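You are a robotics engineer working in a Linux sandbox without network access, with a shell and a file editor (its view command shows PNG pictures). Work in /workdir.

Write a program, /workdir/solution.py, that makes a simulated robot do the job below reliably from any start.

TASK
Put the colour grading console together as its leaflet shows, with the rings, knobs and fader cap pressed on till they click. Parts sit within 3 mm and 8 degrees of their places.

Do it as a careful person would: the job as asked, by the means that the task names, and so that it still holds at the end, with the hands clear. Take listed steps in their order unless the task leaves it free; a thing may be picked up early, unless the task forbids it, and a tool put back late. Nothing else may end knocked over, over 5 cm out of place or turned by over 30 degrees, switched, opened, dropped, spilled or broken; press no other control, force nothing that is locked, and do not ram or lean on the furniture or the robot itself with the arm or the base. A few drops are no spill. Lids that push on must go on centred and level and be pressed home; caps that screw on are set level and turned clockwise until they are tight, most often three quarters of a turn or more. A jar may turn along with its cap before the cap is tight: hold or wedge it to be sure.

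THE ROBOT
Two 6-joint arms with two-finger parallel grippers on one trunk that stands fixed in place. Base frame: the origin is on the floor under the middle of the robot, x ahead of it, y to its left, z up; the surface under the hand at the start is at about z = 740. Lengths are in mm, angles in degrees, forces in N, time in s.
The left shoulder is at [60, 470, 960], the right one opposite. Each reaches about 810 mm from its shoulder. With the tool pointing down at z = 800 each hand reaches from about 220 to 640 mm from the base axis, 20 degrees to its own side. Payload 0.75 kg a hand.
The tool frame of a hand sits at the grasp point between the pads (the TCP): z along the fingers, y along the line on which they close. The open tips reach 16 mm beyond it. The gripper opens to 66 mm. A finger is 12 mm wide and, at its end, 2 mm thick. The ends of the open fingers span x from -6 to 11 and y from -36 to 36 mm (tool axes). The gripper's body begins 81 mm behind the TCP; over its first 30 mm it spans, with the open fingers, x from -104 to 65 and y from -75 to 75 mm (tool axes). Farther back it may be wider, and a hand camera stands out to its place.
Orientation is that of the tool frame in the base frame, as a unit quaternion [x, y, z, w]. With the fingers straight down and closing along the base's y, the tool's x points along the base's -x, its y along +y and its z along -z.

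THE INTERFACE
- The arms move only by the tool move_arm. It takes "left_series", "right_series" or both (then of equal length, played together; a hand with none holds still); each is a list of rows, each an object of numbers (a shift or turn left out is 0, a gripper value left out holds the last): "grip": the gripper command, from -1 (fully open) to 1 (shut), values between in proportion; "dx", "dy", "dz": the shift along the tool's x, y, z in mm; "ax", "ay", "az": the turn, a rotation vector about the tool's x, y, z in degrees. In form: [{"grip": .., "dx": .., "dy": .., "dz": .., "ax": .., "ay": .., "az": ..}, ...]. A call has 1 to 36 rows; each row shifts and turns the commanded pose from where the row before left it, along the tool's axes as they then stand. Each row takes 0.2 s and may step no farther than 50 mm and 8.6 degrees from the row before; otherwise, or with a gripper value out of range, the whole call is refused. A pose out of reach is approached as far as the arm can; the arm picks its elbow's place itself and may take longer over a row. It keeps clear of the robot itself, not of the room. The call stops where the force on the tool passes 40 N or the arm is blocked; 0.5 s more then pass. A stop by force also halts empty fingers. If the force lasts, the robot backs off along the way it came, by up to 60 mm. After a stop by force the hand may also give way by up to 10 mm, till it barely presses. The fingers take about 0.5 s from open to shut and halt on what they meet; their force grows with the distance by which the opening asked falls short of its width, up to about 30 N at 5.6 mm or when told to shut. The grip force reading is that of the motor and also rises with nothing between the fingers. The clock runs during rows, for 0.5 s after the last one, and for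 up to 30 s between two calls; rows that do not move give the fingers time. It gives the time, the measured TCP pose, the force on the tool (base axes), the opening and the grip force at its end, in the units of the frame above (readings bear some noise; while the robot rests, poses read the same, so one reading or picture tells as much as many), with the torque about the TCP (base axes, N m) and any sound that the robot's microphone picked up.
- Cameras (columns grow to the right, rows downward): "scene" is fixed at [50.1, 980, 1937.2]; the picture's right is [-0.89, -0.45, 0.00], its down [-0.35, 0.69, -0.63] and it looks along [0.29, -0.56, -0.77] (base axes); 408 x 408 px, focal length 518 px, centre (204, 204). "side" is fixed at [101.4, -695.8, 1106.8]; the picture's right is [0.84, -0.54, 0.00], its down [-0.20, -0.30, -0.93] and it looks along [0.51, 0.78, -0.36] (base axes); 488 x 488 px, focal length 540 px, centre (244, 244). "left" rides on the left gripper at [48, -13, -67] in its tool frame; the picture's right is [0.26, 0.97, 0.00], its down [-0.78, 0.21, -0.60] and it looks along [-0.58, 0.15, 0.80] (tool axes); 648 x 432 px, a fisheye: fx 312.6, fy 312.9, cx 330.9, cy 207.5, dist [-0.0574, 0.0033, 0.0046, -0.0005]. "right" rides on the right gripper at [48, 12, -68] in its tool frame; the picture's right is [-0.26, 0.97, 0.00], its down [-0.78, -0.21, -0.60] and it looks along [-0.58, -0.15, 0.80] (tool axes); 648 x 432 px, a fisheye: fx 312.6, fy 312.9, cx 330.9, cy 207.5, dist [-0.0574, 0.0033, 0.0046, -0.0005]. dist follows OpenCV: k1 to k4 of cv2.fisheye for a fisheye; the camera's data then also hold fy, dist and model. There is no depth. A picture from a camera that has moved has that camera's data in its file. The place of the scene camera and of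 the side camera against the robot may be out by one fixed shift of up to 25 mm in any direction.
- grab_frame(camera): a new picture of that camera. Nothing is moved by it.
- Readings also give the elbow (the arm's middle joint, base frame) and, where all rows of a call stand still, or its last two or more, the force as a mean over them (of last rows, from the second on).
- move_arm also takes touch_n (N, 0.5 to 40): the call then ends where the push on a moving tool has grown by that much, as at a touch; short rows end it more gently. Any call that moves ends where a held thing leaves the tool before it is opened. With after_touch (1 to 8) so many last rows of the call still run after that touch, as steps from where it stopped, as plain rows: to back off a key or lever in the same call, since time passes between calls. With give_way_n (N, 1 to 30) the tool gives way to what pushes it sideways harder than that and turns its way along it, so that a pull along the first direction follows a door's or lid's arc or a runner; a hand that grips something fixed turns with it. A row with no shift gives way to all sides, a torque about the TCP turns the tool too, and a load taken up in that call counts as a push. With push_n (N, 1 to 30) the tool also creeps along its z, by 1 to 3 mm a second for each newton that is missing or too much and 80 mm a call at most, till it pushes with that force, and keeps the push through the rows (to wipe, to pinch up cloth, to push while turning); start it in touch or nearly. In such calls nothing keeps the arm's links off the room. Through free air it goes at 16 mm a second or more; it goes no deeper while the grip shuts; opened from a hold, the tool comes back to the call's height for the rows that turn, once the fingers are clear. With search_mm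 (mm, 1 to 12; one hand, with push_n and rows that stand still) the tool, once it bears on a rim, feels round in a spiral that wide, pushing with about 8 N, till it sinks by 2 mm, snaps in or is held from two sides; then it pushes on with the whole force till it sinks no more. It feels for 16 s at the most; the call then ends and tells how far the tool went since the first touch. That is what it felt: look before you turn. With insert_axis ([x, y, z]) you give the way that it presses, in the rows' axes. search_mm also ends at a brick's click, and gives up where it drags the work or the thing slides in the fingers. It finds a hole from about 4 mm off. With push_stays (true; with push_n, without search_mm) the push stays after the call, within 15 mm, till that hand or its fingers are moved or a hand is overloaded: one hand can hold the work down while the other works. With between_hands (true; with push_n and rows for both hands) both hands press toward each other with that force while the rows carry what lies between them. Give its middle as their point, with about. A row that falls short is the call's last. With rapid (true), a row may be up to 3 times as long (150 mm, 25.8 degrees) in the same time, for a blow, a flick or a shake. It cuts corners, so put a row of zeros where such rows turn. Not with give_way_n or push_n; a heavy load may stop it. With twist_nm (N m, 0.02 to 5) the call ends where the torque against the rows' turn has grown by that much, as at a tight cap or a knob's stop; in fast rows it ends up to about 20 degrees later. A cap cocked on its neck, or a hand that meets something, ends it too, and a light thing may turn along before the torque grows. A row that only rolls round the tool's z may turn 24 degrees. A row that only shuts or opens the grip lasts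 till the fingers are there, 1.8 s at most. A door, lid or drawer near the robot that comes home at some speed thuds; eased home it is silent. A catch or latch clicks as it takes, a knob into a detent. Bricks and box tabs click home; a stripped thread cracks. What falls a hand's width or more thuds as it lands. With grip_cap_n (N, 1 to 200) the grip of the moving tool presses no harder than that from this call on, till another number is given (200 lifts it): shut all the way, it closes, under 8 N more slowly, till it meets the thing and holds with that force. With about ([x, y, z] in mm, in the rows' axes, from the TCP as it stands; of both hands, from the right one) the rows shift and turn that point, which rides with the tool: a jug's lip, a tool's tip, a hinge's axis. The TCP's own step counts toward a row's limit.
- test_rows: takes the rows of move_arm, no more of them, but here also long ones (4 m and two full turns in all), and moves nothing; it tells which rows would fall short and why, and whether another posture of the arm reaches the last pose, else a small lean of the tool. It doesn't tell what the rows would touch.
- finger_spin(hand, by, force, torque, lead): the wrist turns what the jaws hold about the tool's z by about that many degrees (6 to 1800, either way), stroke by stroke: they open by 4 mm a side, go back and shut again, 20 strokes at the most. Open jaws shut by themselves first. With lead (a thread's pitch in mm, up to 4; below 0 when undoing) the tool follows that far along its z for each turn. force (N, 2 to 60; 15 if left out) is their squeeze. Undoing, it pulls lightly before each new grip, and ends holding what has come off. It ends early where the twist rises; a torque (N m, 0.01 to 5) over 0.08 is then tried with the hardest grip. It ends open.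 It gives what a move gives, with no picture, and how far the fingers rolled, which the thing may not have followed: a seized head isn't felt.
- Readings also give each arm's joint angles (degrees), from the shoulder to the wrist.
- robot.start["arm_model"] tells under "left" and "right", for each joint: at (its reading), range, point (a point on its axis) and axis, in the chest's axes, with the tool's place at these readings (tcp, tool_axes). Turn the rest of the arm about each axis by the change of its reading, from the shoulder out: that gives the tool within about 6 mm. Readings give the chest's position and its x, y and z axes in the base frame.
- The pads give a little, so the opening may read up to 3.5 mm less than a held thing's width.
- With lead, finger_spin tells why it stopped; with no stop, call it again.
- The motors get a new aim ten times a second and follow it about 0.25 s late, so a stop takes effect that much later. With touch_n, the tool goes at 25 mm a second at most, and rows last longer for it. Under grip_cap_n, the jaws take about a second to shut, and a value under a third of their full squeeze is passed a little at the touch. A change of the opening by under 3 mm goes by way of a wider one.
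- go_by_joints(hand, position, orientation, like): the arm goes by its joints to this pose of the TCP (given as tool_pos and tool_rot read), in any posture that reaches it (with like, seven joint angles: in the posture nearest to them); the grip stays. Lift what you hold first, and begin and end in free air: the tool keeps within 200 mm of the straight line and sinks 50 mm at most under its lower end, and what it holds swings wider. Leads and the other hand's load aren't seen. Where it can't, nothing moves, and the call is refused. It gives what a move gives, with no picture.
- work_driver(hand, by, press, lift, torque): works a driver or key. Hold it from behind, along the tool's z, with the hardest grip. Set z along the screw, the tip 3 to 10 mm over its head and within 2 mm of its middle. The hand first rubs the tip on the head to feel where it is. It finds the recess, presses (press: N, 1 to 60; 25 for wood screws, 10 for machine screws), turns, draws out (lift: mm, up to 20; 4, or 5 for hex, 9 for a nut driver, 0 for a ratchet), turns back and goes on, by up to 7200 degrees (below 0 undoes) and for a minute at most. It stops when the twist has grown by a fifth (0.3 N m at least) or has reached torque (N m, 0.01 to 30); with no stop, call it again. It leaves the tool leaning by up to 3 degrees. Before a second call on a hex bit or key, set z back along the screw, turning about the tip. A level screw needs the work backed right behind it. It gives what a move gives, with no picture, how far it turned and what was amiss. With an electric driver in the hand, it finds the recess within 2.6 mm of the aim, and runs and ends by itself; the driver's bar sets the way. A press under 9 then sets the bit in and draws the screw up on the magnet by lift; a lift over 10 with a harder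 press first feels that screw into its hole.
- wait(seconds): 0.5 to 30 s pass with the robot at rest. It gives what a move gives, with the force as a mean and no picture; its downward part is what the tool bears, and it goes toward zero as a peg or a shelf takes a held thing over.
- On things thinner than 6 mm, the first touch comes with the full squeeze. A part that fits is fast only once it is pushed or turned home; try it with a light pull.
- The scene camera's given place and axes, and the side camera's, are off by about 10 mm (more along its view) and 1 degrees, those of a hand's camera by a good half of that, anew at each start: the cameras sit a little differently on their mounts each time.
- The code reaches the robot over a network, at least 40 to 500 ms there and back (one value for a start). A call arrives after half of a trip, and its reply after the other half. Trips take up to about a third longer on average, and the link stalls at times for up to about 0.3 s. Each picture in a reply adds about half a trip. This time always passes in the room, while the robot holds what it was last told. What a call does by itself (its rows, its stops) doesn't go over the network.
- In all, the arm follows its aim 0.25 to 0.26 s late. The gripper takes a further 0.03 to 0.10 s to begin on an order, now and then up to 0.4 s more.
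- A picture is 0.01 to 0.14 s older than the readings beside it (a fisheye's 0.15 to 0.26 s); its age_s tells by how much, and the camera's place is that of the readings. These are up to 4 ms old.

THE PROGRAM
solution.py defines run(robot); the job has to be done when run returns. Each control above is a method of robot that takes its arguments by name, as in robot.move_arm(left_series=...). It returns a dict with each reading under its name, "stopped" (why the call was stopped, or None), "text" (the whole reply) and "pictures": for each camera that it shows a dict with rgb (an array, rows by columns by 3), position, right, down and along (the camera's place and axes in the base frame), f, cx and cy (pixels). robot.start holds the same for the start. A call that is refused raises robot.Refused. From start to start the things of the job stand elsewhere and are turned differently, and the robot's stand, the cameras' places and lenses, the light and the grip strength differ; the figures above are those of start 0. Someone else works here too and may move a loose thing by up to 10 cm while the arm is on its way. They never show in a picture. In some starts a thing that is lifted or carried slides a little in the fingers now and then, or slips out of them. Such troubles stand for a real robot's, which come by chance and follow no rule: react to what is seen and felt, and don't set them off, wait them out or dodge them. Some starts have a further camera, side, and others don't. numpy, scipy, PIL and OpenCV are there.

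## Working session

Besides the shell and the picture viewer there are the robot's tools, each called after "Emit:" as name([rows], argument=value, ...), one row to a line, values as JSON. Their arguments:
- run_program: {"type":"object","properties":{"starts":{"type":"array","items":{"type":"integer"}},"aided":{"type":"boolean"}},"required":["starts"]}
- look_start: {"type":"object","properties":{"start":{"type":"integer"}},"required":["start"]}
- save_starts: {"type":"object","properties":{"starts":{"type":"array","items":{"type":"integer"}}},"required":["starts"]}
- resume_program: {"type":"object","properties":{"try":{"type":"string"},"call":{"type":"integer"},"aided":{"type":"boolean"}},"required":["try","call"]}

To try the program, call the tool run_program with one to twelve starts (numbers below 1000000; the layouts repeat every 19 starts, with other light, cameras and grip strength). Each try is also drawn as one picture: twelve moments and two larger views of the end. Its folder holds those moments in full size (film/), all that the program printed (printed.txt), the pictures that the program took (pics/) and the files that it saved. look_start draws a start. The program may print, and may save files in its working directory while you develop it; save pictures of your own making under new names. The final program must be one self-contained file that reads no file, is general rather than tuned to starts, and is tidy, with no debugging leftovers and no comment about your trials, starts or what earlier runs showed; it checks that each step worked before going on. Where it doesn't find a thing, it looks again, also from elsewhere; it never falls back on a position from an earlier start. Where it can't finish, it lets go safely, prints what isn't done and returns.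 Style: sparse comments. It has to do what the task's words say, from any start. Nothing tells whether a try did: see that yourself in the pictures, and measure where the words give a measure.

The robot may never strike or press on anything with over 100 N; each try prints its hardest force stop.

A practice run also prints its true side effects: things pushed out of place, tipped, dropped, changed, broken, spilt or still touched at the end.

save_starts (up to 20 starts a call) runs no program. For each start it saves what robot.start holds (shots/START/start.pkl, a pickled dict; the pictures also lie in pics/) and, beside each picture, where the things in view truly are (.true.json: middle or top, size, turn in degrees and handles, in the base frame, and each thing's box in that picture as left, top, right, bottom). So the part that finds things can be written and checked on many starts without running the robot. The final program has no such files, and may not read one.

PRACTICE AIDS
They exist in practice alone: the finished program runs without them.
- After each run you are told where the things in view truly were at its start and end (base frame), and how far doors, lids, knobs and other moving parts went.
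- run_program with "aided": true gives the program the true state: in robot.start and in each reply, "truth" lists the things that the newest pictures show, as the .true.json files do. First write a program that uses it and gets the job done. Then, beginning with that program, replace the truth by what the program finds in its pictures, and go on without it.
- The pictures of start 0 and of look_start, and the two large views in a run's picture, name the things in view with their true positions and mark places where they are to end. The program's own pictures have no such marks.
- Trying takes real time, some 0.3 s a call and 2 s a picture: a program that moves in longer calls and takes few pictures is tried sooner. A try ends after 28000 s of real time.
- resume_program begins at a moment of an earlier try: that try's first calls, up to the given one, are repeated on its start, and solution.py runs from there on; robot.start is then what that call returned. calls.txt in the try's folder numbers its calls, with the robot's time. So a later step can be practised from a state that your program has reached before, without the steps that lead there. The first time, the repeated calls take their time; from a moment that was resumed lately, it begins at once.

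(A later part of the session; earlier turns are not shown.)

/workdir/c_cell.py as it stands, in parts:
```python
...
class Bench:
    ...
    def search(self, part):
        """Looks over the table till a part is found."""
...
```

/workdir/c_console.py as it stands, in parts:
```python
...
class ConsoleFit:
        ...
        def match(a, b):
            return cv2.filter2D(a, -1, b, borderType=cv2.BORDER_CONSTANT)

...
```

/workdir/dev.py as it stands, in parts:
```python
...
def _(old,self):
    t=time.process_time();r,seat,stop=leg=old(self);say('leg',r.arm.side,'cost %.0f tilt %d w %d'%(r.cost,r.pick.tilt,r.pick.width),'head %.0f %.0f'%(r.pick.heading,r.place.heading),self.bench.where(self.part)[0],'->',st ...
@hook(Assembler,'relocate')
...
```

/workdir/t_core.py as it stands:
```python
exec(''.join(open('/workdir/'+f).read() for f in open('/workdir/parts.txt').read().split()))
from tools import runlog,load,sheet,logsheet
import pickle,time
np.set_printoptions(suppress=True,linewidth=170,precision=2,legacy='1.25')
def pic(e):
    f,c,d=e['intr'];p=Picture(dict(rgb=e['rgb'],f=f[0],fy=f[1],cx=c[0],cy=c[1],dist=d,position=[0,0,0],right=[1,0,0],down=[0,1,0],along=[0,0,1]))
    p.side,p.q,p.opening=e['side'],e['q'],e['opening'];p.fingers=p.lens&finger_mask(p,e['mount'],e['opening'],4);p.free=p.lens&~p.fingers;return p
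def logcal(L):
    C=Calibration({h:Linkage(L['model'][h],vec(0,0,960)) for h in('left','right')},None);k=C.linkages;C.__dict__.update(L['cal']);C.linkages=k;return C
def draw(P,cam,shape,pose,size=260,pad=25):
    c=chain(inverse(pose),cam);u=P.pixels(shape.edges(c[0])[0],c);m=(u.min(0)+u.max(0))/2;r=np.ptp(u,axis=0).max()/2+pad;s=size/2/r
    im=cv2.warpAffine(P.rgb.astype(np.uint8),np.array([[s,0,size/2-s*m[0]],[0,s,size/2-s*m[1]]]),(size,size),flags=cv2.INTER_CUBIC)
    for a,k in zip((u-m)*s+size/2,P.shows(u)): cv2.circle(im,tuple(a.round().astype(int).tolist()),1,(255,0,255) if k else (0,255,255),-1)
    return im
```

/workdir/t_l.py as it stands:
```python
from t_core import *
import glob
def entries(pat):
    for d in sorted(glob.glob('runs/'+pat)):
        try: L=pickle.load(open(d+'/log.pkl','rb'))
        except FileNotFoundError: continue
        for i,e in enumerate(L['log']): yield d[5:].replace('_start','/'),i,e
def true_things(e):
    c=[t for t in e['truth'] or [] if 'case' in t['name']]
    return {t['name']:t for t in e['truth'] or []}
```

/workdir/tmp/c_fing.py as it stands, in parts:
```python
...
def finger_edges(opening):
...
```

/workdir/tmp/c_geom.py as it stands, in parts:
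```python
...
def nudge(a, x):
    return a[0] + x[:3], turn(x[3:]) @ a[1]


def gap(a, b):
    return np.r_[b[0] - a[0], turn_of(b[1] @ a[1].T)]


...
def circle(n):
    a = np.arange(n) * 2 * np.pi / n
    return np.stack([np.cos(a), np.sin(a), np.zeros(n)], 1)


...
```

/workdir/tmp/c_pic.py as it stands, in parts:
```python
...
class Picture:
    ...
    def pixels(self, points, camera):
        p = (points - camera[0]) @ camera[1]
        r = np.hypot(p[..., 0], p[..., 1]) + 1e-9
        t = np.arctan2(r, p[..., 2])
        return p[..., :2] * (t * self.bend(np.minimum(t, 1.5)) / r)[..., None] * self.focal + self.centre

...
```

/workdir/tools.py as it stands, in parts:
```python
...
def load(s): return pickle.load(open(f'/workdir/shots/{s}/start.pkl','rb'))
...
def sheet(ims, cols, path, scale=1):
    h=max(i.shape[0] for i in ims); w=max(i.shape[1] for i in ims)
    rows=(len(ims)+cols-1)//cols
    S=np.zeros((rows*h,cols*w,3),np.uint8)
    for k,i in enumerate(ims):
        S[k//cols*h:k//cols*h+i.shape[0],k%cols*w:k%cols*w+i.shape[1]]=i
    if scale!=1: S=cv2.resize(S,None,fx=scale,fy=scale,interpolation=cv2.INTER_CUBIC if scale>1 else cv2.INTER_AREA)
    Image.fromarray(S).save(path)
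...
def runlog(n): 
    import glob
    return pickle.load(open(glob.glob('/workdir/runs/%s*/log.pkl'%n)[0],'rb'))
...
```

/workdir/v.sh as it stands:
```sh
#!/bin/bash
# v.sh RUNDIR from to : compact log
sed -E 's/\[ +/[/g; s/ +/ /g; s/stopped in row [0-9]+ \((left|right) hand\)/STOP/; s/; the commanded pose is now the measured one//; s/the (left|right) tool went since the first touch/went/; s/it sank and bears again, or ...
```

Emit:
run_program(starts=[100,101,102,103,104,105,106,107,108,109,110,111], aided=true)

```text
start 100: the program ran to its end; ended at 710 s after 488 calls; force stops 0; side effects: none; picture: runs/014_start100/film.png
truly, at the start (base frame, mm): grading console case middle [504.0, -76.0, 763.0], turned -88.0 degrees; trackball middle [457.0, 127.0, 765.0], turned -88.0 degrees; trackball middle [527.0, 130.0, 765.0], turned -88.0 degrees; trackball middle [597.0, 133.0, 765.0], turned -88.0 degrees; black trackball ring middle [634.0, -309.0, 749.0], turned 70.0 degrees; grey trackball ring middle [446.0, -344.0, 749.0], turned 84.0 degrees; white trackball ring middle [546.0, -346.0, 749.0], turned 97.0 degrees; red trim knob middle [472.0, 226.0, 749.0], turned 86.0 degrees; green trim knob middle [520.0, 203.0, 749.0], turned 68.0 degrees; blue trim knob middle [432.0, 197.0, 749.0], turned 79.0 degrees; yellow fader cap middle [622.0, 220.0, 749.0], turned 1.0 degrees; brass thumb nut middle [440.0, -475.0, 747.0], turned 90.0 degrees; brass thumb nut middle [500.0, -475.0, 747.0], turned 90.0 degrees; red film gate middle [575.0, -468.0, 760.0], turned -5.0 degrees; white guide roller middle [433.0, -540.0, 752.0], turned -90.0 degrees; white guide roller middle [491.0, -540.0, 752.0], turned -90.0 degrees
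truly, at the end (base frame, mm): grading console case middle [503.0, -76.0, 763.0], turned -88.0 degrees; trackball middle [476.0, -172.0, 783.0], turned -106.0 degrees; trackball middle [473.0, -77.0, 783.0], turned -104.0 degrees; trackball middle [470.0, 18.0, 783.0], turned -105.0 degrees; black trackball ring middle [470.0, 18.0, 781.0], turned 105.0 degrees; grey trackball ring middle [473.0, -77.0, 781.0], turned 110.0 degrees; white trackball ring middle [476.0, -172.0, 781.0], turned 118.0 degrees; red trim knob middle [552.0, 43.0, 784.0], turned 75.0 degrees; green trim knob middle [553.0, -5.0, 784.0], turned 23.0 degrees; blue trim knob middle [555.0, -53.0, 784.0], turned 39.0 degrees; yellow fader cap middle [559.0, -183.0, 784.0], turned -88.0 degrees; brass thumb nut middle [440.0, -475.0, 747.0], turned 90.0 degrees; white guide roller middle [433.0, -540.0, 752.0], turned -90.0 degrees; white guide roller middle [491.0, -540.0, 752.0], turned -90.0 degrees; brass thumb nut middle [500.0, -475.0, 747.0], turned 90.0 degrees; steel sprocket middle [556.0, -540.0, 752.0], turned -65.0 degrees

start 101: the program ran to its end; ended at 533 s after 427 calls; force stops 0; side effects: none; picture: runs/014_start101/film.png
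truly, at the start (base frame, mm): grading console case middle [518.0, -43.0, 763.0], turned -74.0 degrees; trackball middle [506.0, 175.0, 765.0], turned -90.0 degrees; trackball middle [576.0, 175.0, 765.0], turned -90.0 degrees; trackball middle [646.0, 175.0, 765.0], turned -90.0 degrees; black trackball ring middle [685.0, -282.0, 749.0], turned 89.0 degrees; grey trackball ring middle [449.0, -280.0, 749.0], turned 79.0 degrees; white trackball ring middle [584.0, -285.0, 749.0], turned 117.0 degrees; red trim knob middle [429.0, 233.0, 749.0], turned 122.0 degrees; green trim knob middle [628.0, 284.0, 749.0], turned 110.0 degrees; blue trim knob middle [494.0, 269.0, 749.0], turned 66.0 degrees; yellow fader cap middle [550.0, 278.0, 749.0], turned 2.0 degrees; brass thumb nut middle [490.0, -425.0, 747.0], turned 90.0 degrees
truly, at the end (base frame, mm): grading console case middle [517.0, -43.0, 763.0], turned -74.0 degrees; trackball middle [515.0, -143.0, 783.0], turned -119.0 degrees; trackball middle [462.0, 40.0, 783.0], turned -106.0 degrees; trackball middle [489.0, -51.0, 783.0], turned -109.0 degrees; black trackball ring middle [462.0, 39.0, 781.0], turned 125.0 degrees; grey trackball ring middle [489.0, -52.0, 781.0], turned 101.0 degrees; white trackball ring middle [515.0, -143.0, 781.0], turned 133.0 degrees; red trim knob middle [534.0, 84.0, 784.0], turned 115.0 degrees; green trim knob middle [548.0, 38.0, 784.0], turned 78.0 degrees; blue trim knob middle [561.0, -8.0, 784.0], turned 47.0 degrees; yellow fader cap middle [598.0, -132.0, 784.0], turned -74.0 degrees; white guide roller middle [483.0, -490.0, 752.0], turned -90.0 degrees; brass thumb nut middle [490.0, -425.0, 747.0], turned 90.0 degrees; white guide roller middle [541.0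, -490.0, 752.0], turned -90.0 degrees; brass thumb nut middle [550.0, -425.0, 747.0], turned 90.0 degrees; steel sprocket middle [606.0, -490.0, 752.0], turned -65.0 degrees

start 102: the program ran to its end; ended at 872 s after 579 calls; force stops 2, the hardest at 40 N; side effects: none; picture: runs/014_start102/film.png
truly, at the start (base frame, mm): grading console case middle [532.0, -95.0, 763.0], turned -104.0 degrees; trackball middle [462.0, 126.0, 765.0], turned -90.0 degrees; trackball middle [532.0, 126.0, 765.0], turned -90.0 degrees; trackball middle [602.0, 126.0, 765.0], turned -90.0 degrees; black trackball ring middle [629.0, -332.0, 749.0], turned 99.0 degrees; grey trackball ring middle [326.0, -292.0, 749.0], turned 113.0 degrees; white trackball ring middle [497.0, -322.0, 749.0], turned 78.0 degrees; red trim knob middle [384.0, 117.0, 749.0], turned 60.0 degrees; green trim knob middle [663.0, 161.0, 749.0], turned 72.0 degrees; blue trim knob middle [414.0, 198.0, 749.0], turned 108.0 degrees; yellow fader cap middle [617.0, 239.0, 749.0], turned -42.0 degrees; brass thumb nut middle [440.0, -475.0, 747.0], turned 90.0 degrees; brass thumb nut middle [500.0, -475.0, 747.0], turned 90.0 degrees; ball rest middle [532.0, 126.0, 744.0], turned -90.0 degrees; red film gate middle [575.0, -468.0, 760.0], turned -5.0 degrees; white guide roller middle [433.0, -540.0, 752.0], turned -90.0 degrees
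truly, at the end (base frame, mm): grading console case middle [532.0, -95.0, 763.0], turned -104.0 degrees; trackball middle [480.0, -180.0, 783.0], turned -111.0 degrees; trackball middle [503.0, -88.0, 783.0], turned -110.0 degrees; trackball middle [525.0, 5.0, 783.0], turned -103.0 degrees; black trackball ring middle [525.0, 5.0, 781.0], turned 130.0 degrees; grey trackball ring middle [503.0, -88.0, 781.0], turned 121.0 degrees; white trackball ring middle [480.0, -180.0, 781.0], turned 93.0 degrees; red trim knob middle [610.0, 8.0, 784.0], turned 68.0 degrees; green trim knob middle [599.0, -39.0, 784.0], turned 36.0 degrees; blue trim knob middle [588.0, -86.0, 784.0], turned 66.0 degrees; yellow fader cap middle [557.0, -212.0, 784.0], turned -104.0 degrees; brass thumb nut middle [440.0, -475.0, 747.0], turned 90.0 degrees; white guide roller middle [433.0, -540.0, 752.0], turned -90.0 degrees; white guide roller middle [491.0, -540.0, 752.0], turned -90.0 degrees; brass thumb nut middle [500.0, -475.0, 747.0], turned 90.0 degrees; steel sprocket middle [556.0, -540.0, 752.0], turned -65.0 degrees

start 103: the program ran to its end; ended at 676 s after 468 calls; force stops 0; side effects: none; picture: runs/014_start103/film.png
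truly, at the start (base frame, mm): grading console case middle [514.0, -92.0, 763.0], turned -94.0 degrees; trackball middle [451.0, 113.0, 765.0], turned -84.0 degrees; trackball middle [521.0, 121.0, 765.0], turned -84.0 degrees; trackball middle [590.0, 128.0, 765.0], turned -84.0 degrees; black trackball ring middle [696.0, -292.0, 749.0], turned 81.0 degrees; grey trackball ring middle [328.0, -227.0, 749.0], turned 108.0 degrees; white trackball ring middle [544.0, -352.0, 749.0], turned 70.0 degrees; red trim knob middle [507.0, 217.0, 749.0], turned 80.0 degrees; green trim knob middle [550.0, 208.0, 749.0], turned 104.0 degrees; blue trim knob middle [434.0, 233.0, 749.0], turned 60.0 degrees; yellow fader cap middle [611.0, 225.0, 749.0], turned -6.0 degrees; ball rest middle [521.0, 121.0, 744.0], turned -84.0 degrees; brass thumb nut middle [440.0, -475.0, 747.0], turned 90.0 degrees
truly, at the end (base frame, mm): grading console case middle [514.0, -92.0, 763.0], turned -94.0 degrees; trackball middle [477.0, -185.0, 783.0], turned -107.0 degrees; trackball middle [484.0, -90.0, 783.0], turned -99.0 degrees; trackball middle [490.0, 5.0, 783.0], turned -98.0 degrees; black trackball ring middle [490.0, 5.0, 781.0], turned 113.0 degrees; grey trackball ring middle [484.0, -90.0, 781.0], turned 107.0 degrees; white trackball ring middle [478.0, -185.0, 781.0], turned 90.0 degrees; red trim knob middle [573.0, 23.0, 784.0], turned 68.0 degrees; green trim knob middle [570.0, -25.0, 784.0], turned 39.0 degrees; blue trim knob middle [567.0, -73.0, 784.0], turned 12.0 degrees; yellow fader cap middle [559.0, -203.0, 784.0], turned -93.0 degrees; white guide roller middle [433.0, -540.0, 752.0], turned -90.0 degrees; brass thumb nut middle [440.0, -475.0,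 747.0], turned 90.0 degrees; white guide roller middle [491.0, -540.0, 752.0], turned -90.0 degrees; brass thumb nut middle [500.0, -475.0, 747.0], turned 90.0 degrees; steel sprocket middle [556.0, -540.0, 752.0], turned -65.0 degrees

start 104: the program ran to its end; ended at 530 s after 399 calls; force stops 12, the hardest at 56 N; side effects: gp knob green on the floor; gp knob red is still touched; picture: runs/014_start104/film.png
truly, at the start (base frame, mm): grading console case middle [497.0, -95.0, 763.0], turned -100.0 degrees; trackball middle [466.0, 133.0, 765.0], turned -93.0 degrees; trackball middle [536.0, 129.0, 765.0], turned -93.0 degrees; trackball middle [606.0, 125.0, 765.0], turned -93.0 degrees; black trackball ring middle [664.0, -211.0, 749.0], turned 92.0 degrees; grey trackball ring middle [402.0, -321.0, 749.0], turned 83.0 degrees; white trackball ring middle [563.0, -321.0, 749.0], turned 62.0 degrees; red trim knob middle [506.0, 234.0, 749.0], turned 115.0 degrees; green trim knob middle [573.0, 190.0, 749.0], turned 77.0 degrees; blue trim knob middle [352.0, 88.0, 749.0], turned 87.0 degrees; yellow fader cap middle [683.0, 173.0, 749.0], turned -43.0 degrees
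truly, at the end (base frame, mm): grading console case middle [497.0, -95.0, 763.0], turned -100.0 degrees; trackball middle [451.0, -183.0, 783.0], turned -108.0 degrees; trackball middle [468.0, -89.0, 783.0], turned -128.0 degrees; trackball middle [485.0, 5.0, 783.0], turned -70.0 degrees; black trackball ring middle [484.0, 4.0, 781.0], turned 117.0 degrees; grey trackball ring middle [468.0, -89.0, 781.0], turned 102.0 degrees; white trackball ring middle [451.0, -183.0, 781.0], turned 74.0 degrees; red trim knob middle [400.0, 508.0, 939.0], turned 150.0 degrees; green trim knob middle [413.0, 1064.0, 11.0], turned -51.0 degrees; blue trim knob middle [352.0, 88.0, 749.0], turned 87.0 degrees; yellow fader cap middle [683.0, 173.0, 749.0], turned -43.0 degrees; white guide roller middle [433.0, -540.0, 752.0], turned -90.0 degrees; brass thumb nut middle [440.0, -475.0, 747.0], turned 90.0 degrees; white guide roller middle [491.0, -540.0, 752.0], turned -90.0 degrees; brass thumb nut middle [500.0, -475.0, 747.0], turned 90.0 degrees; steel sprocket middle [556.0, -540.0, 752.0], turned -65.0 degrees

start 105: the program ran to its end; ended at 760 s after 599 calls; force stops 0; side effects: none; picture: runs/014_start105/film.png
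truly, at the start (base frame, mm): grading console case middle [504.0, -103.0, 763.0], turned -96.0 degrees; trackball middle [485.0, 121.0, 765.0], turned -93.0 degrees; trackball middle [555.0, 117.0, 765.0], turned -93.0 degrees; trackball middle [625.0, 113.0, 765.0], turned -93.0 degrees; black trackball ring middle [657.0, -262.0, 749.0], turned 61.0 degrees; grey trackball ring middle [352.0, -240.0, 749.0], turned 86.0 degrees; white trackball ring middle [486.0, -305.0, 749.0], turned 90.0 degrees; red trim knob middle [400.0, 143.0, 749.0], turned 54.0 degrees; green trim knob middle [583.0, 200.0, 749.0], turned 84.0 degrees; blue trim knob middle [501.0, 222.0, 749.0], turned 53.0 degrees; yellow fader cap middle [674.0, 196.0, 749.0], turned 6.0 degrees; ball rest middle [555.0, 117.0, 744.0], turned -93.0 degrees; brass thumb nut middle [440.0, -475.0, 747.0], turned 90.0 degrees; brass thumb nut middle [500.0, -475.0, 747.0], turned 90.0 degrees; red film gate middle [575.0, -468.0, 760.0], turned -5.0 degrees; white guide roller middle [433.0, -540.0, 752.0], turned -90.0 degrees
truly, at the end (base frame, mm): grading console case middle [503.0, -102.0, 763.0], turned -95.0 degrees; trackball middle [481.0, -5.0, 783.0], turned -92.0 degrees; trackball middle [473.0, -100.0, 783.0], turned -76.0 degrees; trackball middle [464.0, -194.0, 783.0], turned -143.0 degrees; black trackball ring middle [481.0, -5.0, 781.0], turned 88.0 degrees; grey trackball ring middle [473.0, -100.0, 781.0], turned 91.0 degrees; white trackball ring middle [465.0, -194.0, 781.0], turned 104.0 degrees; red trim knob middle [565.0, 11.0, 784.0], turned 63.0 degrees; green trim knob middle [561.0, -37.0, 784.0], turned 32.0 degrees; blue trim knob middle [557.0, -85.0, 784.0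], turned 0.0 degrees; yellow fader cap middle [545.0, -214.0, 784.0], turned -94.0 degrees; white guide roller middle [433.0, -540.0, 752.0], turned -90.0 degrees; brass thumb nut middle [440.0, -475.0, 747.0], turned 90.0 degrees; white guide roller middle [491.0, -540.0, 752.0], turned -90.0 degrees; brass thumb nut middle [500.0, -475.0, 747.0], turned 90.0 degrees; steel sprocket middle [556.0, -540.0, 752.0], turned -65.0 degrees

start 106: the program ran to its end; ended at 558 s after 462 calls; force stops 0; side effects: none; picture: runs/014_start106/film.png
truly, at the start (base frame, mm): grading console case middle [477.0, -95.0, 763.0], turned -79.0 degrees; trackball middle [477.0, 123.0, 765.0], turned -89.0 degrees; trackball middle [547.0, 124.0, 765.0], turned -89.0 degrees; trackball middle [617.0, 126.0, 765.0], turned -89.0 degrees; black trackball ring middle [651.0, -289.0, 749.0], turned 92.0 degrees; grey trackball ring middle [419.0, -325.0, 749.0], turned 92.0 degrees; white trackball ring middle [565.0, -333.0, 749.0], turned 74.0 degrees; red trim knob middle [488.0, 204.0, 749.0], turned 104.0 degrees; green trim knob middle [541.0, 187.0, 749.0], turned 104.0 degrees; blue trim knob middle [549.0, 238.0, 749.0], turned 57.0 degrees; yellow fader cap middle [688.0, 210.0, 749.0], turned -5.0 degrees; brass thumb nut middle [440.0, -475.0, 747.0], turned 90.0 degrees; brass thumb nut middle [500.0, -475.0, 747.0], turned 90.0 degrees; red film gate middle [575.0, -468.0, 760.0], turned -5.0 degrees; white guide roller middle [433.0, -540.0, 752.0], turned -90.0 degrees; ball rest middle [547.0, 124.0, 744.0], turned -89.0 degrees
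truly, at the end (base frame, mm): grading console case middle [477.0, -95.0, 763.0], turned -79.0 degrees; trackball middle [466.0, -194.0, 783.0], turned -116.0 degrees; trackball middle [447.0, -100.0, 783.0], turned -111.0 degrees; trackball middle [429.0, -7.0, 783.0], turned -109.0 degrees; black trackball ring middle [429.0, -7.0, 781.0], turned 127.0 degrees; grey trackball ring middle [447.0, -100.0, 781.0], turned 113.0 degrees; white trackball ring middle [466.0, -194.0, 781.0], turned 93.0 degrees; red trim knob middle [505.0, 31.0, 784.0], turned 92.0 degrees; green trim knob middle [514.0, -16.0, 784.0], turned 134.0 degrees; blue trim knob middle [524.0, -63.0, 784.0], turned 0.0 degrees; yellow fader cap middle [549.0, -190.0, 784.0], turned -79.0 degrees; brass thumb nut middle [440.0, -475.0, 747.0], turned 90.0 degrees; white guide roller middle [433.0, -540.0, 752.0], turned -90.0 degrees; white guide roller middle [491.0, -540.0, 752.0], turned -90.0 degrees; brass thumb nut middle [500.0, -475.0, 747.0], turned 90.0 degrees; steel sprocket middle [556.0, -540.0, 752.0], turned -65.0 degrees

start 107: the program ran to its end; ended at 584 s after 405 calls; force stops 0; side effects: none; picture: runs/014_start107/film.png
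truly, at the start (base frame, mm): grading console case middle [488.0, -106.0, 763.0], turned -94.0 degrees; trackball middle [531.0, 129.0, 765.0], turned -99.0 degrees; trackball middle [600.0, 118.0, 765.0], turned -99.0 degrees; trackball middle [669.0, 107.0, 765.0], turned -99.0 degrees; black trackball ring middle [676.0, -240.0, 749.0], turned 95.0 degrees; grey trackball ring middle [326.0, -256.0, 749.0], turned 85.0 degrees; white trackball ring middle [585.0, -328.0, 749.0], turned 110.0 degrees; red trim knob middle [439.0, 228.0, 749.0], turned 72.0 degrees; green trim knob middle [540.0, 236.0, 749.0], turned 112.0 degrees; blue trim knob middle [413.0, 95.0, 749.0], turned 67.0 degrees; yellow fader cap middle [620.0, 224.0, 749.0], turned -30.0 degrees; brass thumb nut middle [440.0, -475.0, 747.0], turned 90.0 degrees; brass thumb nut middle [500.0, -475.0, 747.0], turned 90.0 degrees; ball rest middle [600.0, 118.0, 744.0], turned -99.0 degrees; red film gate middle [575.0, -468.0, 760.0], turned -5.0 degrees; white guide roller middle [433.0, -540.0, 752.0], turned -90.0 degrees
truly, at the end (base frame, mm): grading console case middle [488.0, -106.0, 763.0], turned -94.0 degrees; trackball middle [451.0, -198.0, 783.0], turned -124.0 degrees; trackball middle [458.0, -104.0, 783.0], turned -121.0 degrees; trackball middle [464.0, -9.0, 783.0], turned -118.0 degrees; black trackball ring middle [464.0, -9.0, 781.0], turned 127.0 degrees; grey trackball ring middle [458.0, -104.0, 781.0], turned 89.0 degrees; white trackball ring middle [452.0, -199.0, 781.0], turned 129.0 degrees; red trim knob middle [548.0, 8.0, 784.0], turned 61.0 degrees; green trim knob middle [545.0, -40.0, 784.0], turned 61.0 degrees; blue trim knob middle [541.0, -88.0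, 784.0], turned 35.0 degrees; yellow fader cap middle [620.0, 224.0, 749.0], turned -30.0 degrees; white guide roller middle [433.0, -540.0, 752.0], turned -90.0 degrees; brass thumb nut middle [440.0, -475.0, 747.0], turned 90.0 degrees; white guide roller middle [491.0, -540.0, 752.0], turned -90.0 degrees; brass thumb nut middle [500.0, -475.0, 747.0], turned 90.0 degrees; steel sprocket middle [556.0, -540.0, 752.0], turned -65.0 degrees

start 108: the program ran to its end; ended at 670 s after 432 calls; force stops 0; side effects: none; picture: runs/014_start108/film.png
truly, at the start (base frame, mm): grading console case middle [537.0, -87.0, 763.0], turned -77.0 degrees; trackball middle [391.0, 128.0, 765.0], turned -89.0 degrees; trackball middle [461.0, 130.0, 765.0], turned -89.0 degrees; trackball middle [531.0, 131.0, 765.0], turned -89.0 degrees; black trackball ring middle [613.0, -307.0, 749.0], turned 73.0 degrees; grey trackball ring middle [320.0, -198.0, 749.0], turned 74.0 degrees; white trackball ring middle [447.0, -331.0, 749.0], turned 124.0 degrees; red trim knob middle [488.0, 190.0, 749.0], turned 105.0 degrees; green trim knob middle [620.0, 181.0, 749.0], turned 81.0 degrees; blue trim knob middle [374.0, 61.0, 749.0], turned 51.0 degrees; yellow fader cap middle [633.0, 138.0, 749.0], turned 14.0 degrees; ball rest middle [461.0, 130.0, 744.0], turned -89.0 degrees; brass thumb nut middle [440.0, -475.0, 747.0], turned 90.0 degrees; brass thumb nut middle [500.0, -475.0, 747.0], turned 90.0 degrees; red film gate middle [575.0, -468.0, 760.0], turned -5.0 degrees
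truly, at the end (base frame, mm): grading console case middle [537.0, -87.0, 763.0], turned -77.0 degrees; trackball middle [508.0, -94.0, 783.0], turned -111.0 degrees; trackball middle [530.0, -186.0, 783.0], turned -97.0 degrees; trackball middle [486.0, -1.0, 783.0], turned -101.0 degrees; black trackball ring middle [486.0, -2.0, 781.0], turned 105.0 degrees; grey trackball ring middle [508.0, -94.0, 781.0], turned 67.0 degrees; white trackball ring middle [529.0, -187.0, 781.0], turned 135.0 degrees; green trim knob middle [572.0, -7.0, 784.0], turned 65.0 degrees; blue trim knob middle [583.0, -54.0, 784.0], turned 15.0 degrees; yellow fader cap middle [612.0, -181.0, 784.0], turned 102.0 degrees; white guide roller middle [433.0, -540.0, 752.0], turned -90.0 degrees; brass thumb nut middle [440.0, -475.0, 747.0], turned 90.0 degrees; white guide roller middle [491.0, -540.0, 752.0], turned -90.0 degrees; brass thumb nut middle [500.0, -475.0, 747.0], turned 90.0 degrees; steel sprocket middle [556.0, -540.0, 752.0], turned -65.0 degrees; red film gate middle [575.0, -468.0, 760.0], turned -5.0 degrees

start 109: the program ran to its end; ended at 607 s after 476 calls; force stops 0; side effects: none; picture: runs/014_start109/film.png
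truly, at the start (base frame, mm): grading console case middle [540.0, -93.0, 763.0], turned -101.0 degrees; trackball middle [460.0, 122.0, 765.0], turned -87.0 degrees; trackball middle [530.0, 126.0, 765.0], turned -87.0 degrees; trackball middle [600.0, 129.0, 765.0], turned -87.0 degrees; black trackball ring middle [629.0, -321.0, 749.0], turned 68.0 degrees; grey trackball ring middle [390.0, -324.0, 749.0], turned 99.0 degrees; white trackball ring middle [487.0, -326.0, 749.0], turned 81.0 degrees; red trim knob middle [523.0, 213.0, 749.0], turned 79.0 degrees; green trim knob middle [643.0, 187.0, 749.0], turned 73.0 degrees; blue trim knob middle [384.0, 110.0, 749.0], turned 82.0 degrees; yellow fader cap middle [601.0, 230.0, 749.0], turned -12.0 degrees
truly, at the end (base frame, mm): grading console case middle [540.0, -93.0, 763.0], turned -101.0 degrees; trackball middle [492.0, -180.0, 783.0], turned -105.0 degrees; trackball middle [511.0, -86.0, 783.0], turned -104.0 degrees; trackball middle [529.0, 7.0, 783.0], turned -100.0 degrees; black trackball ring middle [529.0, 6.0, 781.0], turned 98.0 degrees; grey trackball ring middle [511.0, -87.0, 781.0], turned 116.0 degrees; white trackball ring middle [492.0, -180.0, 781.0], turned 96.0 degrees; red trim knob middle [614.0, 13.0, 784.0], turned 68.0 degrees; green trim knob middle [605.0, -34.0, 784.0], turned 22.0 degrees; blue trim knob middle [595.0, -82.0, 784.0], turned 63.0 degrees; yellow fader cap middle [570.0, -209.0, 784.0], turned 78.0 degrees; brass thumb nut middle [440.0, -475.0, 747.0], turned 90.0 degrees; white guide roller middle [433.0, -540.0, 752.0], turned -90.0 degrees; white guide roller middle [491.0, -540.0, 752.0], turned -90.0 degrees; brass thumb nut middle [500.0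, -475.0, 747.0], turned 90.0 degrees; steel sprocket middle [556.0, -540.0, 752.0], turned -65.0 degrees

start 110: the program ran to its end; ended at 693 s after 448 calls; force stops 0; side effects: none; picture: runs/014_start110/film.png
truly, at the start (base frame, mm): grading console case middle [502.0, -99.0, 763.0], turned -87.0 degrees; trackball middle [382.0, 111.0, 765.0], turned -83.0 degrees; trackball middle [452.0, 120.0, 765.0], turned -83.0 degrees; trackball middle [521.0, 128.0, 765.0], turned -83.0 degrees; black trackball ring middle [693.0, -286.0, 749.0], turned 69.0 degrees; grey trackball ring middle [316.0, -211.0, 749.0], turned 87.0 degrees; white trackball ring middle [589.0, -312.0, 749.0], turned 61.0 degrees; red trim knob middle [502.0, 200.0, 749.0], turned 100.0 degrees; green trim knob middle [628.0, 87.0, 749.0], turned 90.0 degrees; blue trim knob middle [545.0, 237.0, 749.0], turned 88.0 degrees; yellow fader cap middle [679.0, 135.0, 749.0], turned -12.0 degrees; ball rest middle [452.0, 120.0, 744.0], turned -83.0 degrees; brass thumb nut middle [440.0, -475.0, 747.0], turned 90.0 degrees; brass thumb nut middle [500.0, -475.0, 747.0], turned 90.0 degrees; red film gate middle [575.0, -468.0, 760.0], turned -5.0 degrees; white guide roller middle [433.0, -540.0, 752.0], turned -90.0 degrees
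truly, at the end (base frame, mm): grading console case middle [502.0, -98.0, 763.0], turned -87.0 degrees; trackball middle [471.0, -100.0, 783.0], turned -103.0 degrees; trackball middle [476.0, -195.0, 783.0], turned -108.0 degrees; trackball middle [467.0, -5.0, 783.0], turned -92.0 degrees; black trackball ring middle [467.0, -5.0, 781.0], turned 102.0 degrees; grey trackball ring middle [472.0, -100.0, 781.0], turned 84.0 degrees; white trackball ring middle [476.0, -195.0, 781.0], turned 77.0 degrees; red trim knob middle [548.0, 22.0, 784.0], turned 88.0 degrees; green trim knob middle [550.0, -26.0, 784.0], turned 40.0 degrees; blue trim knob middle [552.0, -74.0, 784.0], turned 33.0 degrees; yellow fader cap middle [679.0, 135.0, 749.0], turned -12.0 degrees; brass thumb nut middle [440.0, -475.0, 747.0], turned 90.0 degrees; white guide roller middle [433.0, -540.0, 752.0], turned -90.0 degrees; white guide roller middle [491.0, -540.0, 752.0], turned -90.0 degrees; brass thumb nut middle [500.0, -475.0, 747.0], turned 90.0 degrees; steel sprocket middle [556.0, -540.0, 752.0], turned -65.0 degrees

start 111: the program ran to its end; ended at 604 s after 411 calls; force stops 2, the hardest at 40 N; side effects: none; picture: runs/014_start111/film.png
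truly, at the start (base frame, mm): grading console case middle [514.0, -94.0, 763.0], turned -86.0 degrees; trackball middle [433.0, 112.0, 765.0], turned -85.0 degrees; trackball middle [503.0, 118.0, 765.0], turned -85.0 degrees; trackball middle [573.0, 124.0, 765.0], turned -85.0 degrees; black trackball ring middle [613.0, -331.0, 749.0], turned 94.0 degrees; grey trackball ring middle [443.0, -341.0, 749.0], turned 87.0 degrees; white trackball ring middle [533.0, -333.0, 749.0], turned 83.0 degrees; red trim knob middle [521.0, 219.0, 749.0], turned 97.0 degrees; green trim knob middle [645.0, 168.0, 749.0], turned 103.0 degrees; blue trim knob middle [352.0, 88.0, 749.0], turned 89.0 degrees; yellow fader cap middle [616.0, 223.0, 749.0], turned -21.0 degrees; ball rest middle [503.0, 118.0, 744.0], turned -85.0 degrees
truly, at the end (base frame, mm): grading console case middle [514.0, -94.0, 763.0], turned -86.0 degrees; trackball middle [484.0, -97.0, 783.0], turned -100.0 degrees; trackball middle [491.0, -191.0, 783.0], turned -113.0 degrees; trackball middle [477.0, -1.0, 783.0], turned -100.0 degrees; black trackball ring middle [477.0, -2.0, 781.0], turned 129.0 degrees; grey trackball ring middle [484.0, -97.0, 781.0], turned 109.0 degrees; white trackball ring middle [491.0, -191.0, 781.0], turned 90.0 degrees; red trim knob middle [557.0, 27.0, 784.0], turned 84.0 degrees; green trim knob middle [560.0, -21.0, 784.0], turned 51.0 degrees; blue trim knob middle [564.0, -68.0, 784.0], turned 64.0 degrees; yellow fader cap middle [616.0, 223.0, 749.0], turned -21.0 degrees; white guide roller middle [433.0, -540.0, 752.0], turned -90.0 degrees; brass thumb nut middle [440.0, -475.0, 747.0], turned 90.0 degrees; white guide roller middle [491.0, -540.0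, 752.0], turned -90.0 degrees; brass thumb nut middle [500.0, -475.0, 747.0], turned 90.0 degrees; steel sprocket middle [556.0, -540.0, 752.0], turned -65.0 degrees
```

```bash
cd /workdir && cat > sm.py <<'E'
import glob,re,sys,numpy as np
for f in sorted(glob.glob('runs/%s*/out.txt'%sys.argv[1])):
    out=[];T=0
    for l in open(f):
        m=re.match(r' *(\d+) ',l)
        if m: T=int(m.group(1))
        h=re.search(r'held \[(.*?)\]',l)
        if h:
            v=np.array(h.group(1).split(),float)
            if np.linalg.norm(v[:3])>1.8 or np.linalg.norm(v[3:])>2: out.append('%d slide %s'%(T,v.round().astype(int).tolist()))
        elif not m and not l.startswith(' '): out.append('%d %s'%(T,l.strip()[:70]))
        elif re.search(r'press (14|22|30)|heard: (pop|thud)|left the|leaves|== search|reloc None|force on|passe|blocked',l): out.append('%d %s'%(T,re.search(r'press (14|22|30)|heard: \w+|left the|leaves|search \w+ \w+|reloc None|force on|passe|blocked',l).group(0)))
    print(f[5:-8],'; '.join(out)[:900])
E
python sm.py 014
```

```text
014_start100 704 The console is assembled.
014_start101 175 left trackball: the fingers missed it; 528 The console is assembled.
014_start102 438 heard: snap; 529 force on; 529 green knob: stopped in row 4 (right hand): the force on the tool passe; 707 fader cap: the fingers missed it; 729 fader cap: the fingers missed it; 748 fader cap: the fingers missed it; 769 fader cap: the fingers missed it; 866 The console is assembled.
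014_start103 671 The console is assembled.
014_start104 87 right trackball: it isn't gripped squarely; 143 right trackball: the fingers missed it; 234 left trackball: it isn't gripped squarely; 417 red knob: the fingers missed it; 435 force on; 435 red knob: it isn't gripped squarely; 453 force on; 453 red knob: it isn't gripped squarely; 471 force on; 471 red knob: it isn't gripped squarely; 489 force on; 497 force on; 503 force on; 504 force on; 504 red knob: stopped in row 4 (left hand): the force on the tool passed i; 507 force on; 511 heard: thud; 517 force on; 518 force on; 518 Stopped: stopped in row 2 (left hand): the force on the tool passed it; 526 force on; 527 force on; 527 left hand: stopped in row 2 (left hand): the force on the tool passed ; 527 Not done: red knob, green knob, blue knob, fader cap
014_start105 85 reloc None; 101 search right trackball; 198 middle trackball: the fingers missed it; 468 press 14; 756 The console is assembled.
014_start106 450 press 14; 453 search fader cap; 554 The console is assembled.
014_start107 558 fader cap: neither hand can reach it; 558 fader cap: neither hand can reach it; 558 fader cap: neither hand can reach it; 558 fader cap: neither hand can reach it; 558 fader cap: neither hand can reach it; 558 Stopped: neither hand can reach it; 558 Not done: fader cap
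014_start108 644 press 14; 664 The console is assembled.
014_start109 153 middle trackball: the fingers missed it; 450 press 14; 504 reloc None; 602 The console is assembled.
014_start110 267 heard: pop; 281 press 14; 440 reloc None; 583 press 14; 667 fader cap: neither hand can reach it; 667 fader cap: neither hand can reach it; 667 fader cap: neither hand can reach it; 667 fader cap: neither hand can reach it; 667 fader cap: neither hand can reach it; 667 Stopped: neither hand can reach it; 667 Not done: fader cap
014_start111 301 heard: snap; 512 heard: snap; 572 press 14; 574 fader cap: neither hand can reach it; 574 fader cap: neither hand can reach it; 574 fader cap: neither hand can reach it; 574 fader cap: neither hand can reach it; 574 fader cap: neither hand can reach it; 574 Stopped: neither hand can reach it; 574 Not done: fader cap
```

```bash
cd /workdir && ./v.sh 014_start104 0 150 175 | head -50; ./v.sh 014_start104 395 530 200
```

```text
 74 == install right trackball call 40
 74 leg left cost 7 tilt 17 w 40 head 127 119 [472.7 133.4 764.2] -> [485.9 9.2 782.0 ] relay 0.4s
 80 #12 reloc 5.7
 87 #13 bottom [0.1 0.5 -6.7 -0.0 0.0 -0.0 ] mis 0.69 vis 1.00 tool [4.3 -1.4 13.7]
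right trackball: it isn't gripped squarely
 92 leg left cost 7 tilt 17 w 40 head 127 119 [467.6 135.9 763.8] -> [485.9 9.2 782.0 ] relay 0.4s
 96 #14 reloc 3.9
 103 #15 bottom [0.7 -0.4 -0.8 -0.0 0.0 -0.0 ] mis 0.31 vis 1.00 tool [4.4 -0.4 11.6]
 107 #16 held [0.0 0.0 0.0 0.0 0.0 0.0] share 0.00 op 37.8
 111 #17 held [-0.3 -0.1 -0.2 -0.0 0.0 0.0 ] share 0.29 op 37.8
 111 #17 con [0.5 -1.0 0.3 0.1] hits 123 0.78 part off [0.3 1.4 52.4]
 118 #18 held [0.5 -1.0 0.1 -0.0 -0.0 0.0 ] share 0.34 op 37.8
 118 #18 con [0.4 -0.1 0.1 -0.0 ] hits 84 0.73 part off [1.6 -0.9 16.1]
 119 seat error [2.2 -0.5 3.5] False
 125 #19 con [-0.4 0.1 -0.2 -0.0 ] hits 143 0.82 part off 
 125 #19 seated right trackball True
 125 leg right cost 8 tilt 20 w 40 head -118 -130 [486.3 8.1 782.2] -> [455.4 -179.3 782.2] 0.2s
 135 #20 con [-0.5 -0.1 0.2 -0.1] hits 207 0.79 part off 
 135 #20 reloc 0.5
 143 #21 bottom [0.5 0.3 0.2 0.0 0.0 0.0 ] mis 0.10 vis 1.00 tool [7.4 1.6 6.0 ]
right trackball: the fingers missed it
 147 leg right cost 8 tilt 20 w 40 head -118 -130 [485.8 8.1 782.4] -> [454.6 -179.4 782.4] 0.2s
 150 #22 con [0.1 -0.1 0.2 -0.0 ] hits 233 0.86 part off 
 150 #22 reloc 0.2
 399 #62 con [0.5 0.2 0.1 -0.1] hits 95 0.76 part off 
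 399 exam [0.2 -0.1 0.5] mis 0.34
 399 #62 seated white ring True
 399 == install red knob call 296
 399 leg left cost 17 tilt 32 w 22 head 139 124 [513.3 243.9 738.6] -> [570.8 16.8 772.0 ] 0.1s
 407 #63 reloc 10.8
 417 #64 bottom [1.3 -0.6 1.2 0.0 -0.0 -0.0 ] mis 0.33 vis 1.00 tool [-2.8 0.7 11.7]
red knob: the fingers missed it
 421 leg left cost 17 tilt 32 w 22 head 138 124 [508.2 234.5 739.0 ] -> [570.8 16.8 772.0 ] 0.1s
 424 #65 reloc 0.7
 433 #66 bottom [2.2 -1.6 -0.3 -0.0 -0.0 -0.0 ] mis 0.35 vis 1.00 tool [0.3 0.9 14.9]
 435 l STOP: the force on the tool passed its limit at 44 N (the readings are from after the stop) op 29.4 at [501.8 235.2 763.3] F [0.1 -0.5 0.3]
red knob: it isn't gripped squarely
 438 leg left cost 17 tilt 32 w 22 head 138 124 [507.7 235.0 739.6] -> [570.8 16.8 772.0 ] 0.1s
 442 #67 reloc 11.2
 451 #68 bottom [2.2 -1.4 0.3 -0.0 -0.0 -0.0 ] mis 0.42 vis 1.00 tool [-0.8 -0.4 14.6]
 453 l STOP: the force on the tool passed its limit at 42 N (the readings are from after the stop) op 29.7 at [497.0 224.6 763.4] F [0.8 2.3 1.4]
red knob: it isn't gripped squarely
 456 leg left cost 17 tilt 32 w 22 head 137 124 [503.0 224.9 739.4] -> [570.8 16.8 772.0 ] 0.1s
 460 #69 reloc 11.4
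 470 #70 bottom [2.5 -1.6 0.3 -0.0 -0.0 0.0 ] mis 0.36 vis 1.00 tool [-0.4 0.9 14.4]
 471 l STOP: the force on the tool passed its limit at 41 N (the readings are from after the stop) op 33.4 at [490.9 218.0 763.4] F [-0.4 0.9 0.2]
red knob: it isn't gripped squarely
 475 leg left cost 17 tilt 32 w 22 head 136 124 [495.1 216.6 739.7] -> [570.8 16.8 772.0 ] 0.1s
 478 #71 reloc 10.8
 488 #72 bottom [2.1 -1.9 0.1 -0.0 -0.0 0.0 ] mis 0.39 vis 1.00 tool [-0.9 -0.2 14.2]
 489 l STOP: the force on the tool passed its limit at 40 N (the readings are from after the stop) op 19.9 at [480.4 205.4 763.5] F [1.6 -1.6 0.8]
 493 #73 held [0.0 0.0 0.0 0.0 0.0 0.0] share 0.00 op 20.9
 497 l stopped (left hand): the force on the tool passed its limit at 40 N (the readings are from after the stop) op 21.0 at [575.7 42.0 795.9] F [-1.8 2.0 0.5]
 498 #74 held [0.0 0.0 0.0 0.0 0.0 0.0] share 0.00 op 20.9
 498 #74 con [3.6 -1.9 2.5 0.1] hits 127 0.95 part off [4.4 23.9 -0.9]
 503 l STOP: the force on the tool passed its limit at 40 N (the readings are from after the stop) op 20.9 at [585.1 38.6 796.2] F [-3.5 2.7 1.1]
 504 l stopped (left hand): the force on the tool passed its limit at 40 N (the readings are from after the stop) op 21.1 at [593.1 41.0 796.1] F [0.3 -1.9 -0.8]
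red knob: STOP: the force on the tool passed its limit at 40 N (the readings are from after the stop)
 507 l stopped (left hand): the force on the tool passed its limit at 40 N (the readings are from after the stop) op 21.1 at [606.2 53.8 796.1] F [-8.1 6.3 0.7]
 511 l heard: thud, thud, thud op 20.9 at [487.5 220.5 762.6] F [17.0 -18.4 9.9]
 512 #75 held [0.0 0.0 0.0 0.0 0.0 0.0] share 0.00 op 21.0
 517 l STOP: the force on the tool passed its limit at 50 N (the readings are from after the stop) op 20.8 at [487.1 220.1 762.8] F [-1.2 0.0 0.9]
 518 l stopped (left hand): the force on the tool passed its limit at 53 N (the readings are from after the stop) op 20.9 at [488.0 220.4 762.5] F [-15.0 8.6 23.2]
Stopped: STOP: the force on the tool passed its limit at 50 N (the readings are from after the stop)
 524 #76 held [0.0 0.0 0.0 0.0 0.0 0.0] share 0.00 op 20.7
 526 l STOP: the force on the tool passed its limit at 40 N (the readings are from after the stop) op 20.6 at [479.1 228.6 763.3] F [-0.8 -1.5 0.4]
 527 l stopped (left hand): the force on the tool passed its limit at 56 N (the readings are from after the stop) op 20.6 at [480.1 229.2 763.5] F [0.9 -2.4 -0.3]
left hand: STOP: the force on the tool passed its limit at 40 N (the readings are from after the stop)
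Not done: red knob, green knob, blue knob, fader cap
 530 END
 530 cpu 27.719012153 pics 77 calls 399
```

```bash
cd /workdir && cat > t_v.py <<'E'
from t_l import *
import sys
for d in sorted(glob.glob('runs/014*'))+sorted(glob.glob('runs/013*')):
    L=pickle.load(open(d+'/log.pkl','rb'));c=L['cal']
    for s in('left','right'):
        v=c['values'][s];m=c['fingers'][s][0];n=c['mounts'][s]
        print(d[5:].replace('_start','/'),s[0],'q',v[:6].round(1),'mount',v[10:].round(1),'fing',gap(n,m).round(1),'abs',nudge(n,v[10:])[0].round(1),'cost %.0f'%c['cost'] if s=='left' else '')
E
python t_v.py | sed -E 's/ +/ /g' | head -26; python - <<'E'
from t_l import *
L=runlog('014_start104')['log'];ims=[]
for i in(6,7,8,13,66,73):
    e=L[i];P=pic(e);im=cv2.resize(e['rgb'],None,fx=1.5,fy=1.5)
    for a in P.pixels(finger_edges(e['opening'])[0],e['mount']): cv2.circle(im,tuple((a*1.5).round().astype(int).tolist()),2,(255,0,255),-1)
    ims.append(im[60:560,130:830])
sheet(ims,3,'tmp/a.png',.7)
E
```

```text
014/100 l q [ 0.9 0.2 0. -1.6 -0.9 3.5] mount [ 0.5 -4. -2.7 -0.4 0.2 0.1] fing [ 0.3 -3.8 -2.7 -0.4 0.2 0.2] abs [ 48. -16.4 -70.4] cost 97
014/100 r q [ 0.2 0.1 0.4 -1.1 0.5 0.3] mount [ 1.3 10.1 -10.7 -0.3 -0.2 -0.3] fing [ 1.3 10.1 -10.4 -0.2 -0.2 -0.2] abs [ 48.9 22.3 -79.2] 
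014/101 l q [ 0.9 0.3 -0.3 -0.8 -0.6 -0.7] mount [ 4.1 2.7 5. -0.9 0.2 -0.3] fing [ 4. 2.7 5. -0.9 0.3 -0.3] abs [ 51.9 -10. -62.4] cost 137
014/101 r q [-0. 0.1 0.4 -1.2 1.5 -1.3] mount [-0.6 4.6 8.9 -0.3 -0.3 -0. ] fing [-0.7 4.4 9.1 -0.2 -0.3 0. ] abs [ 46.8 17.2 -59.5] 
014/102 l q [ 0. -0.7 0. 0.3 -1. 2.3] mount [ 11.1 4.2 -10.8 0.3 -0. 0.3] fing [ 11.1 3.8 -10.7 0.2 0. 0.2] abs [ 58.1 -8. -78.2] cost 99
014/102 r q [-1.2 -0.4 0.6 2.9 -0.4 -2.9] mount [-2.2 -0.6 10.2 -0. 0.2 0.2] fing [-2.3 -0.4 10.4 -0. 0.3 0.2] abs [ 46.1 12. -58.4] 
014/103 l q [-1.1 -0.5 0.1 2.4 -0.3 -4.4] mount [ 0.2 8.3 1.2 -0.4 0.1 0.4] fing [ 0.3 8.1 1.2 -0.4 0.2 0.4] abs [ 48. -3.8 -66. ] cost 108
014/103 r q [-0.7 -0.5 0.5 2. -0.9 1.8] mount [ 2.3 -5.5 -11.1 0.4 0.1 0.6] fing [ 2.4 -5.4 -11. 0.5 0.2 0.7] abs [ 49.9 7. -79.6] 
014/104 l q [-0.6 -0.6 -0.6 0.6 1.5 -3.9] mount [-4.9 3.7 -3.9 -0. -0.4 -0.1] fing [-4.9 4. -3.9 0.3 -0.3 -0.1] abs [ 44. -9.8 -70.5] cost 116
014/104 r q [ 0.5 0.2 0.1 -0.2 -2. -0.2] mount [-1.6 -6.5 -1.2 0. 0.4 0.1] fing [-1.7 -6.6 -1. 0.1 0.4 0.1] abs [ 45.6 6.2 -70. ] 
014/105 l q [-1.2 -0.6 -0.1 1.4 0.6 -1.8] mount [ 6.9 -1.3 -2.7 0.1 0.1 0.3] fing [ 6.5 -0.6 -2.4 0.7 0.1 0.6] abs [ 54. -13.6 -70.2] cost 178
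014/105 r q [ 2.8 0.3 -0.4 -5.7 -2.3 1.6] mount [ 2.3 -0.7 6.6 -0.4 -0.2 -0.3] fing [ 2.3 -0.4 6.7 -0.3 -0.3 -0.2] abs [ 49.8 12.1 -61.8] 
014/106 l q [ 0.7 -0.1 -0.1 0.2 -1.6 4.8] mount [11. -4.3 -3.3 -1. -0.2 -0.4] fing [10.7 -4.2 -3.4 -0.9 -0.1 -0.3] abs [ 58.4 -17.2 -70.8] cost 112
014/106 r q [-0.3 0.2 0.3 -1.5 1.9 0.9] mount [2.9 3.6 3.3 0.5 0.2 0.3] fing [2.9 3.4 3.6 0.5 0.2 0.3] abs [ 49.9 16.2 -65.1] 
014/107 l q [-1.5 -0.1 0.1 3.1 0.3 -4.5] mount [-2.4 -4.2 1.8 -0.2 -0.7 -0.3] fing [-2.5 -4.1 1.7 -0.1 -0.6 -0.3] abs [ 45.4 -16.6 -65.7] cost 152
014/107 r q [ 1.3 -0.3 0.5 -2.3 -2.4 2. ] mount [-6.1 4.3 -0.2 -0.1 -0.7 0.4] fing [-6.1 4. 0. -0.1 -0.7 0.4] abs [ 41.3 16.6 -69. ] 
014/108 l q [-0. 0.2 0.1 -2.3 2.9 0.4] mount [-3.6 0.8 1.4 -0.3 -0.6 0.2] fing [-3.7 1. 1.3 -0.3 -0.5 0.2] abs [ 44.3 -11.6 -66.3] cost 114
014/108 r q [ 0.9 0.2 0.3 -0.2 -0.5 3.7] mount [-6.8 -3.2 0.7 -0.3 -0.5 0.1] fing [-6.6 -3.5 0.8 -0.3 -0.5 0.1] abs [ 40.6 9. -67.5] 
014/109 l q [ 1.2 0.1 -0.5 -3.4 -1.4 2.9] mount [-0.1 -5.5 6.7 -0.2 -0.1 -0.1] fing [-0.5 -5.6 6.8 -0.2 -0.1 -0.1] abs [ 47.2 -17.6 -60.8] cost 108
014/109 r q [ 1.5 0.3 -0.1 -3.4 -1.5 -1. ] mount [ 3.3 3.3 -2.6 0.1 0.8 -1.1] fing [ 3. 3.3 -2.5 0.2 0.9 -1.1] abs [ 51. 16. -70.9] 
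014/110 l q [-0.6 -0.2 0.2 2.8 -1.3 -4.4] mount [-0.3 4.8 -2.5 -0.2 0. -0.2] fing [-0.3 4.8 -2.6 -0.1 0.1 -0.2] abs [ 46.5 -7.9 -70. ] cost 155
014/110 r q [-0.4 -0.4 0.1 0.4 -0. 0.5] mount [ 2.5 -6.4 5.1 0.1 0.2 0.1] fing [ 2.7 -6.3 5.3 0.2 0.2 0.1] abs [ 50.1 6.3 -63.5] 
014/111 l q [ 0.2 -0.4 0.2 -1.1 -0.8 1.5] mount [-2.2 0.1 7.6 -0.1 0.4 -0.1] fing [-2.2 -0.1 7.6 -0.1 0.5 -0.1] abs [ 44.8 -12.4 -60.2] cost 90
014/111 r q [ 0.2 0.2 -0. 0.6 -1.1 1.3] mount [ 0.8 -3.4 4.1 -0. -0.4 -0.3] fing [ 0.9 -3.3 4.2 0. -0.4 -0.3] abs [ 48.5 9.4 -64.4] 
013/1 l q [-0.4 -0.3 -0.2 -0.8 0.2 5.4] mount [-8.8 1.4 7.7 -0.7 0.5 0.1] fing [-8.7 1.3 7.8 -0.7 0.4 0.1] abs [ 39.3 -11.3 -59.9] cost 102
013/1 r q [-0.2 0. -0.2 2.3 -2.6 2.7] mount [-7.6 3.1 5.4 0.5 -0.5 -0.2] fing [-7.5 3.4 5.5 0.5 -0.4 -0.2] abs [ 39.7 15.8 -63. ] 
```

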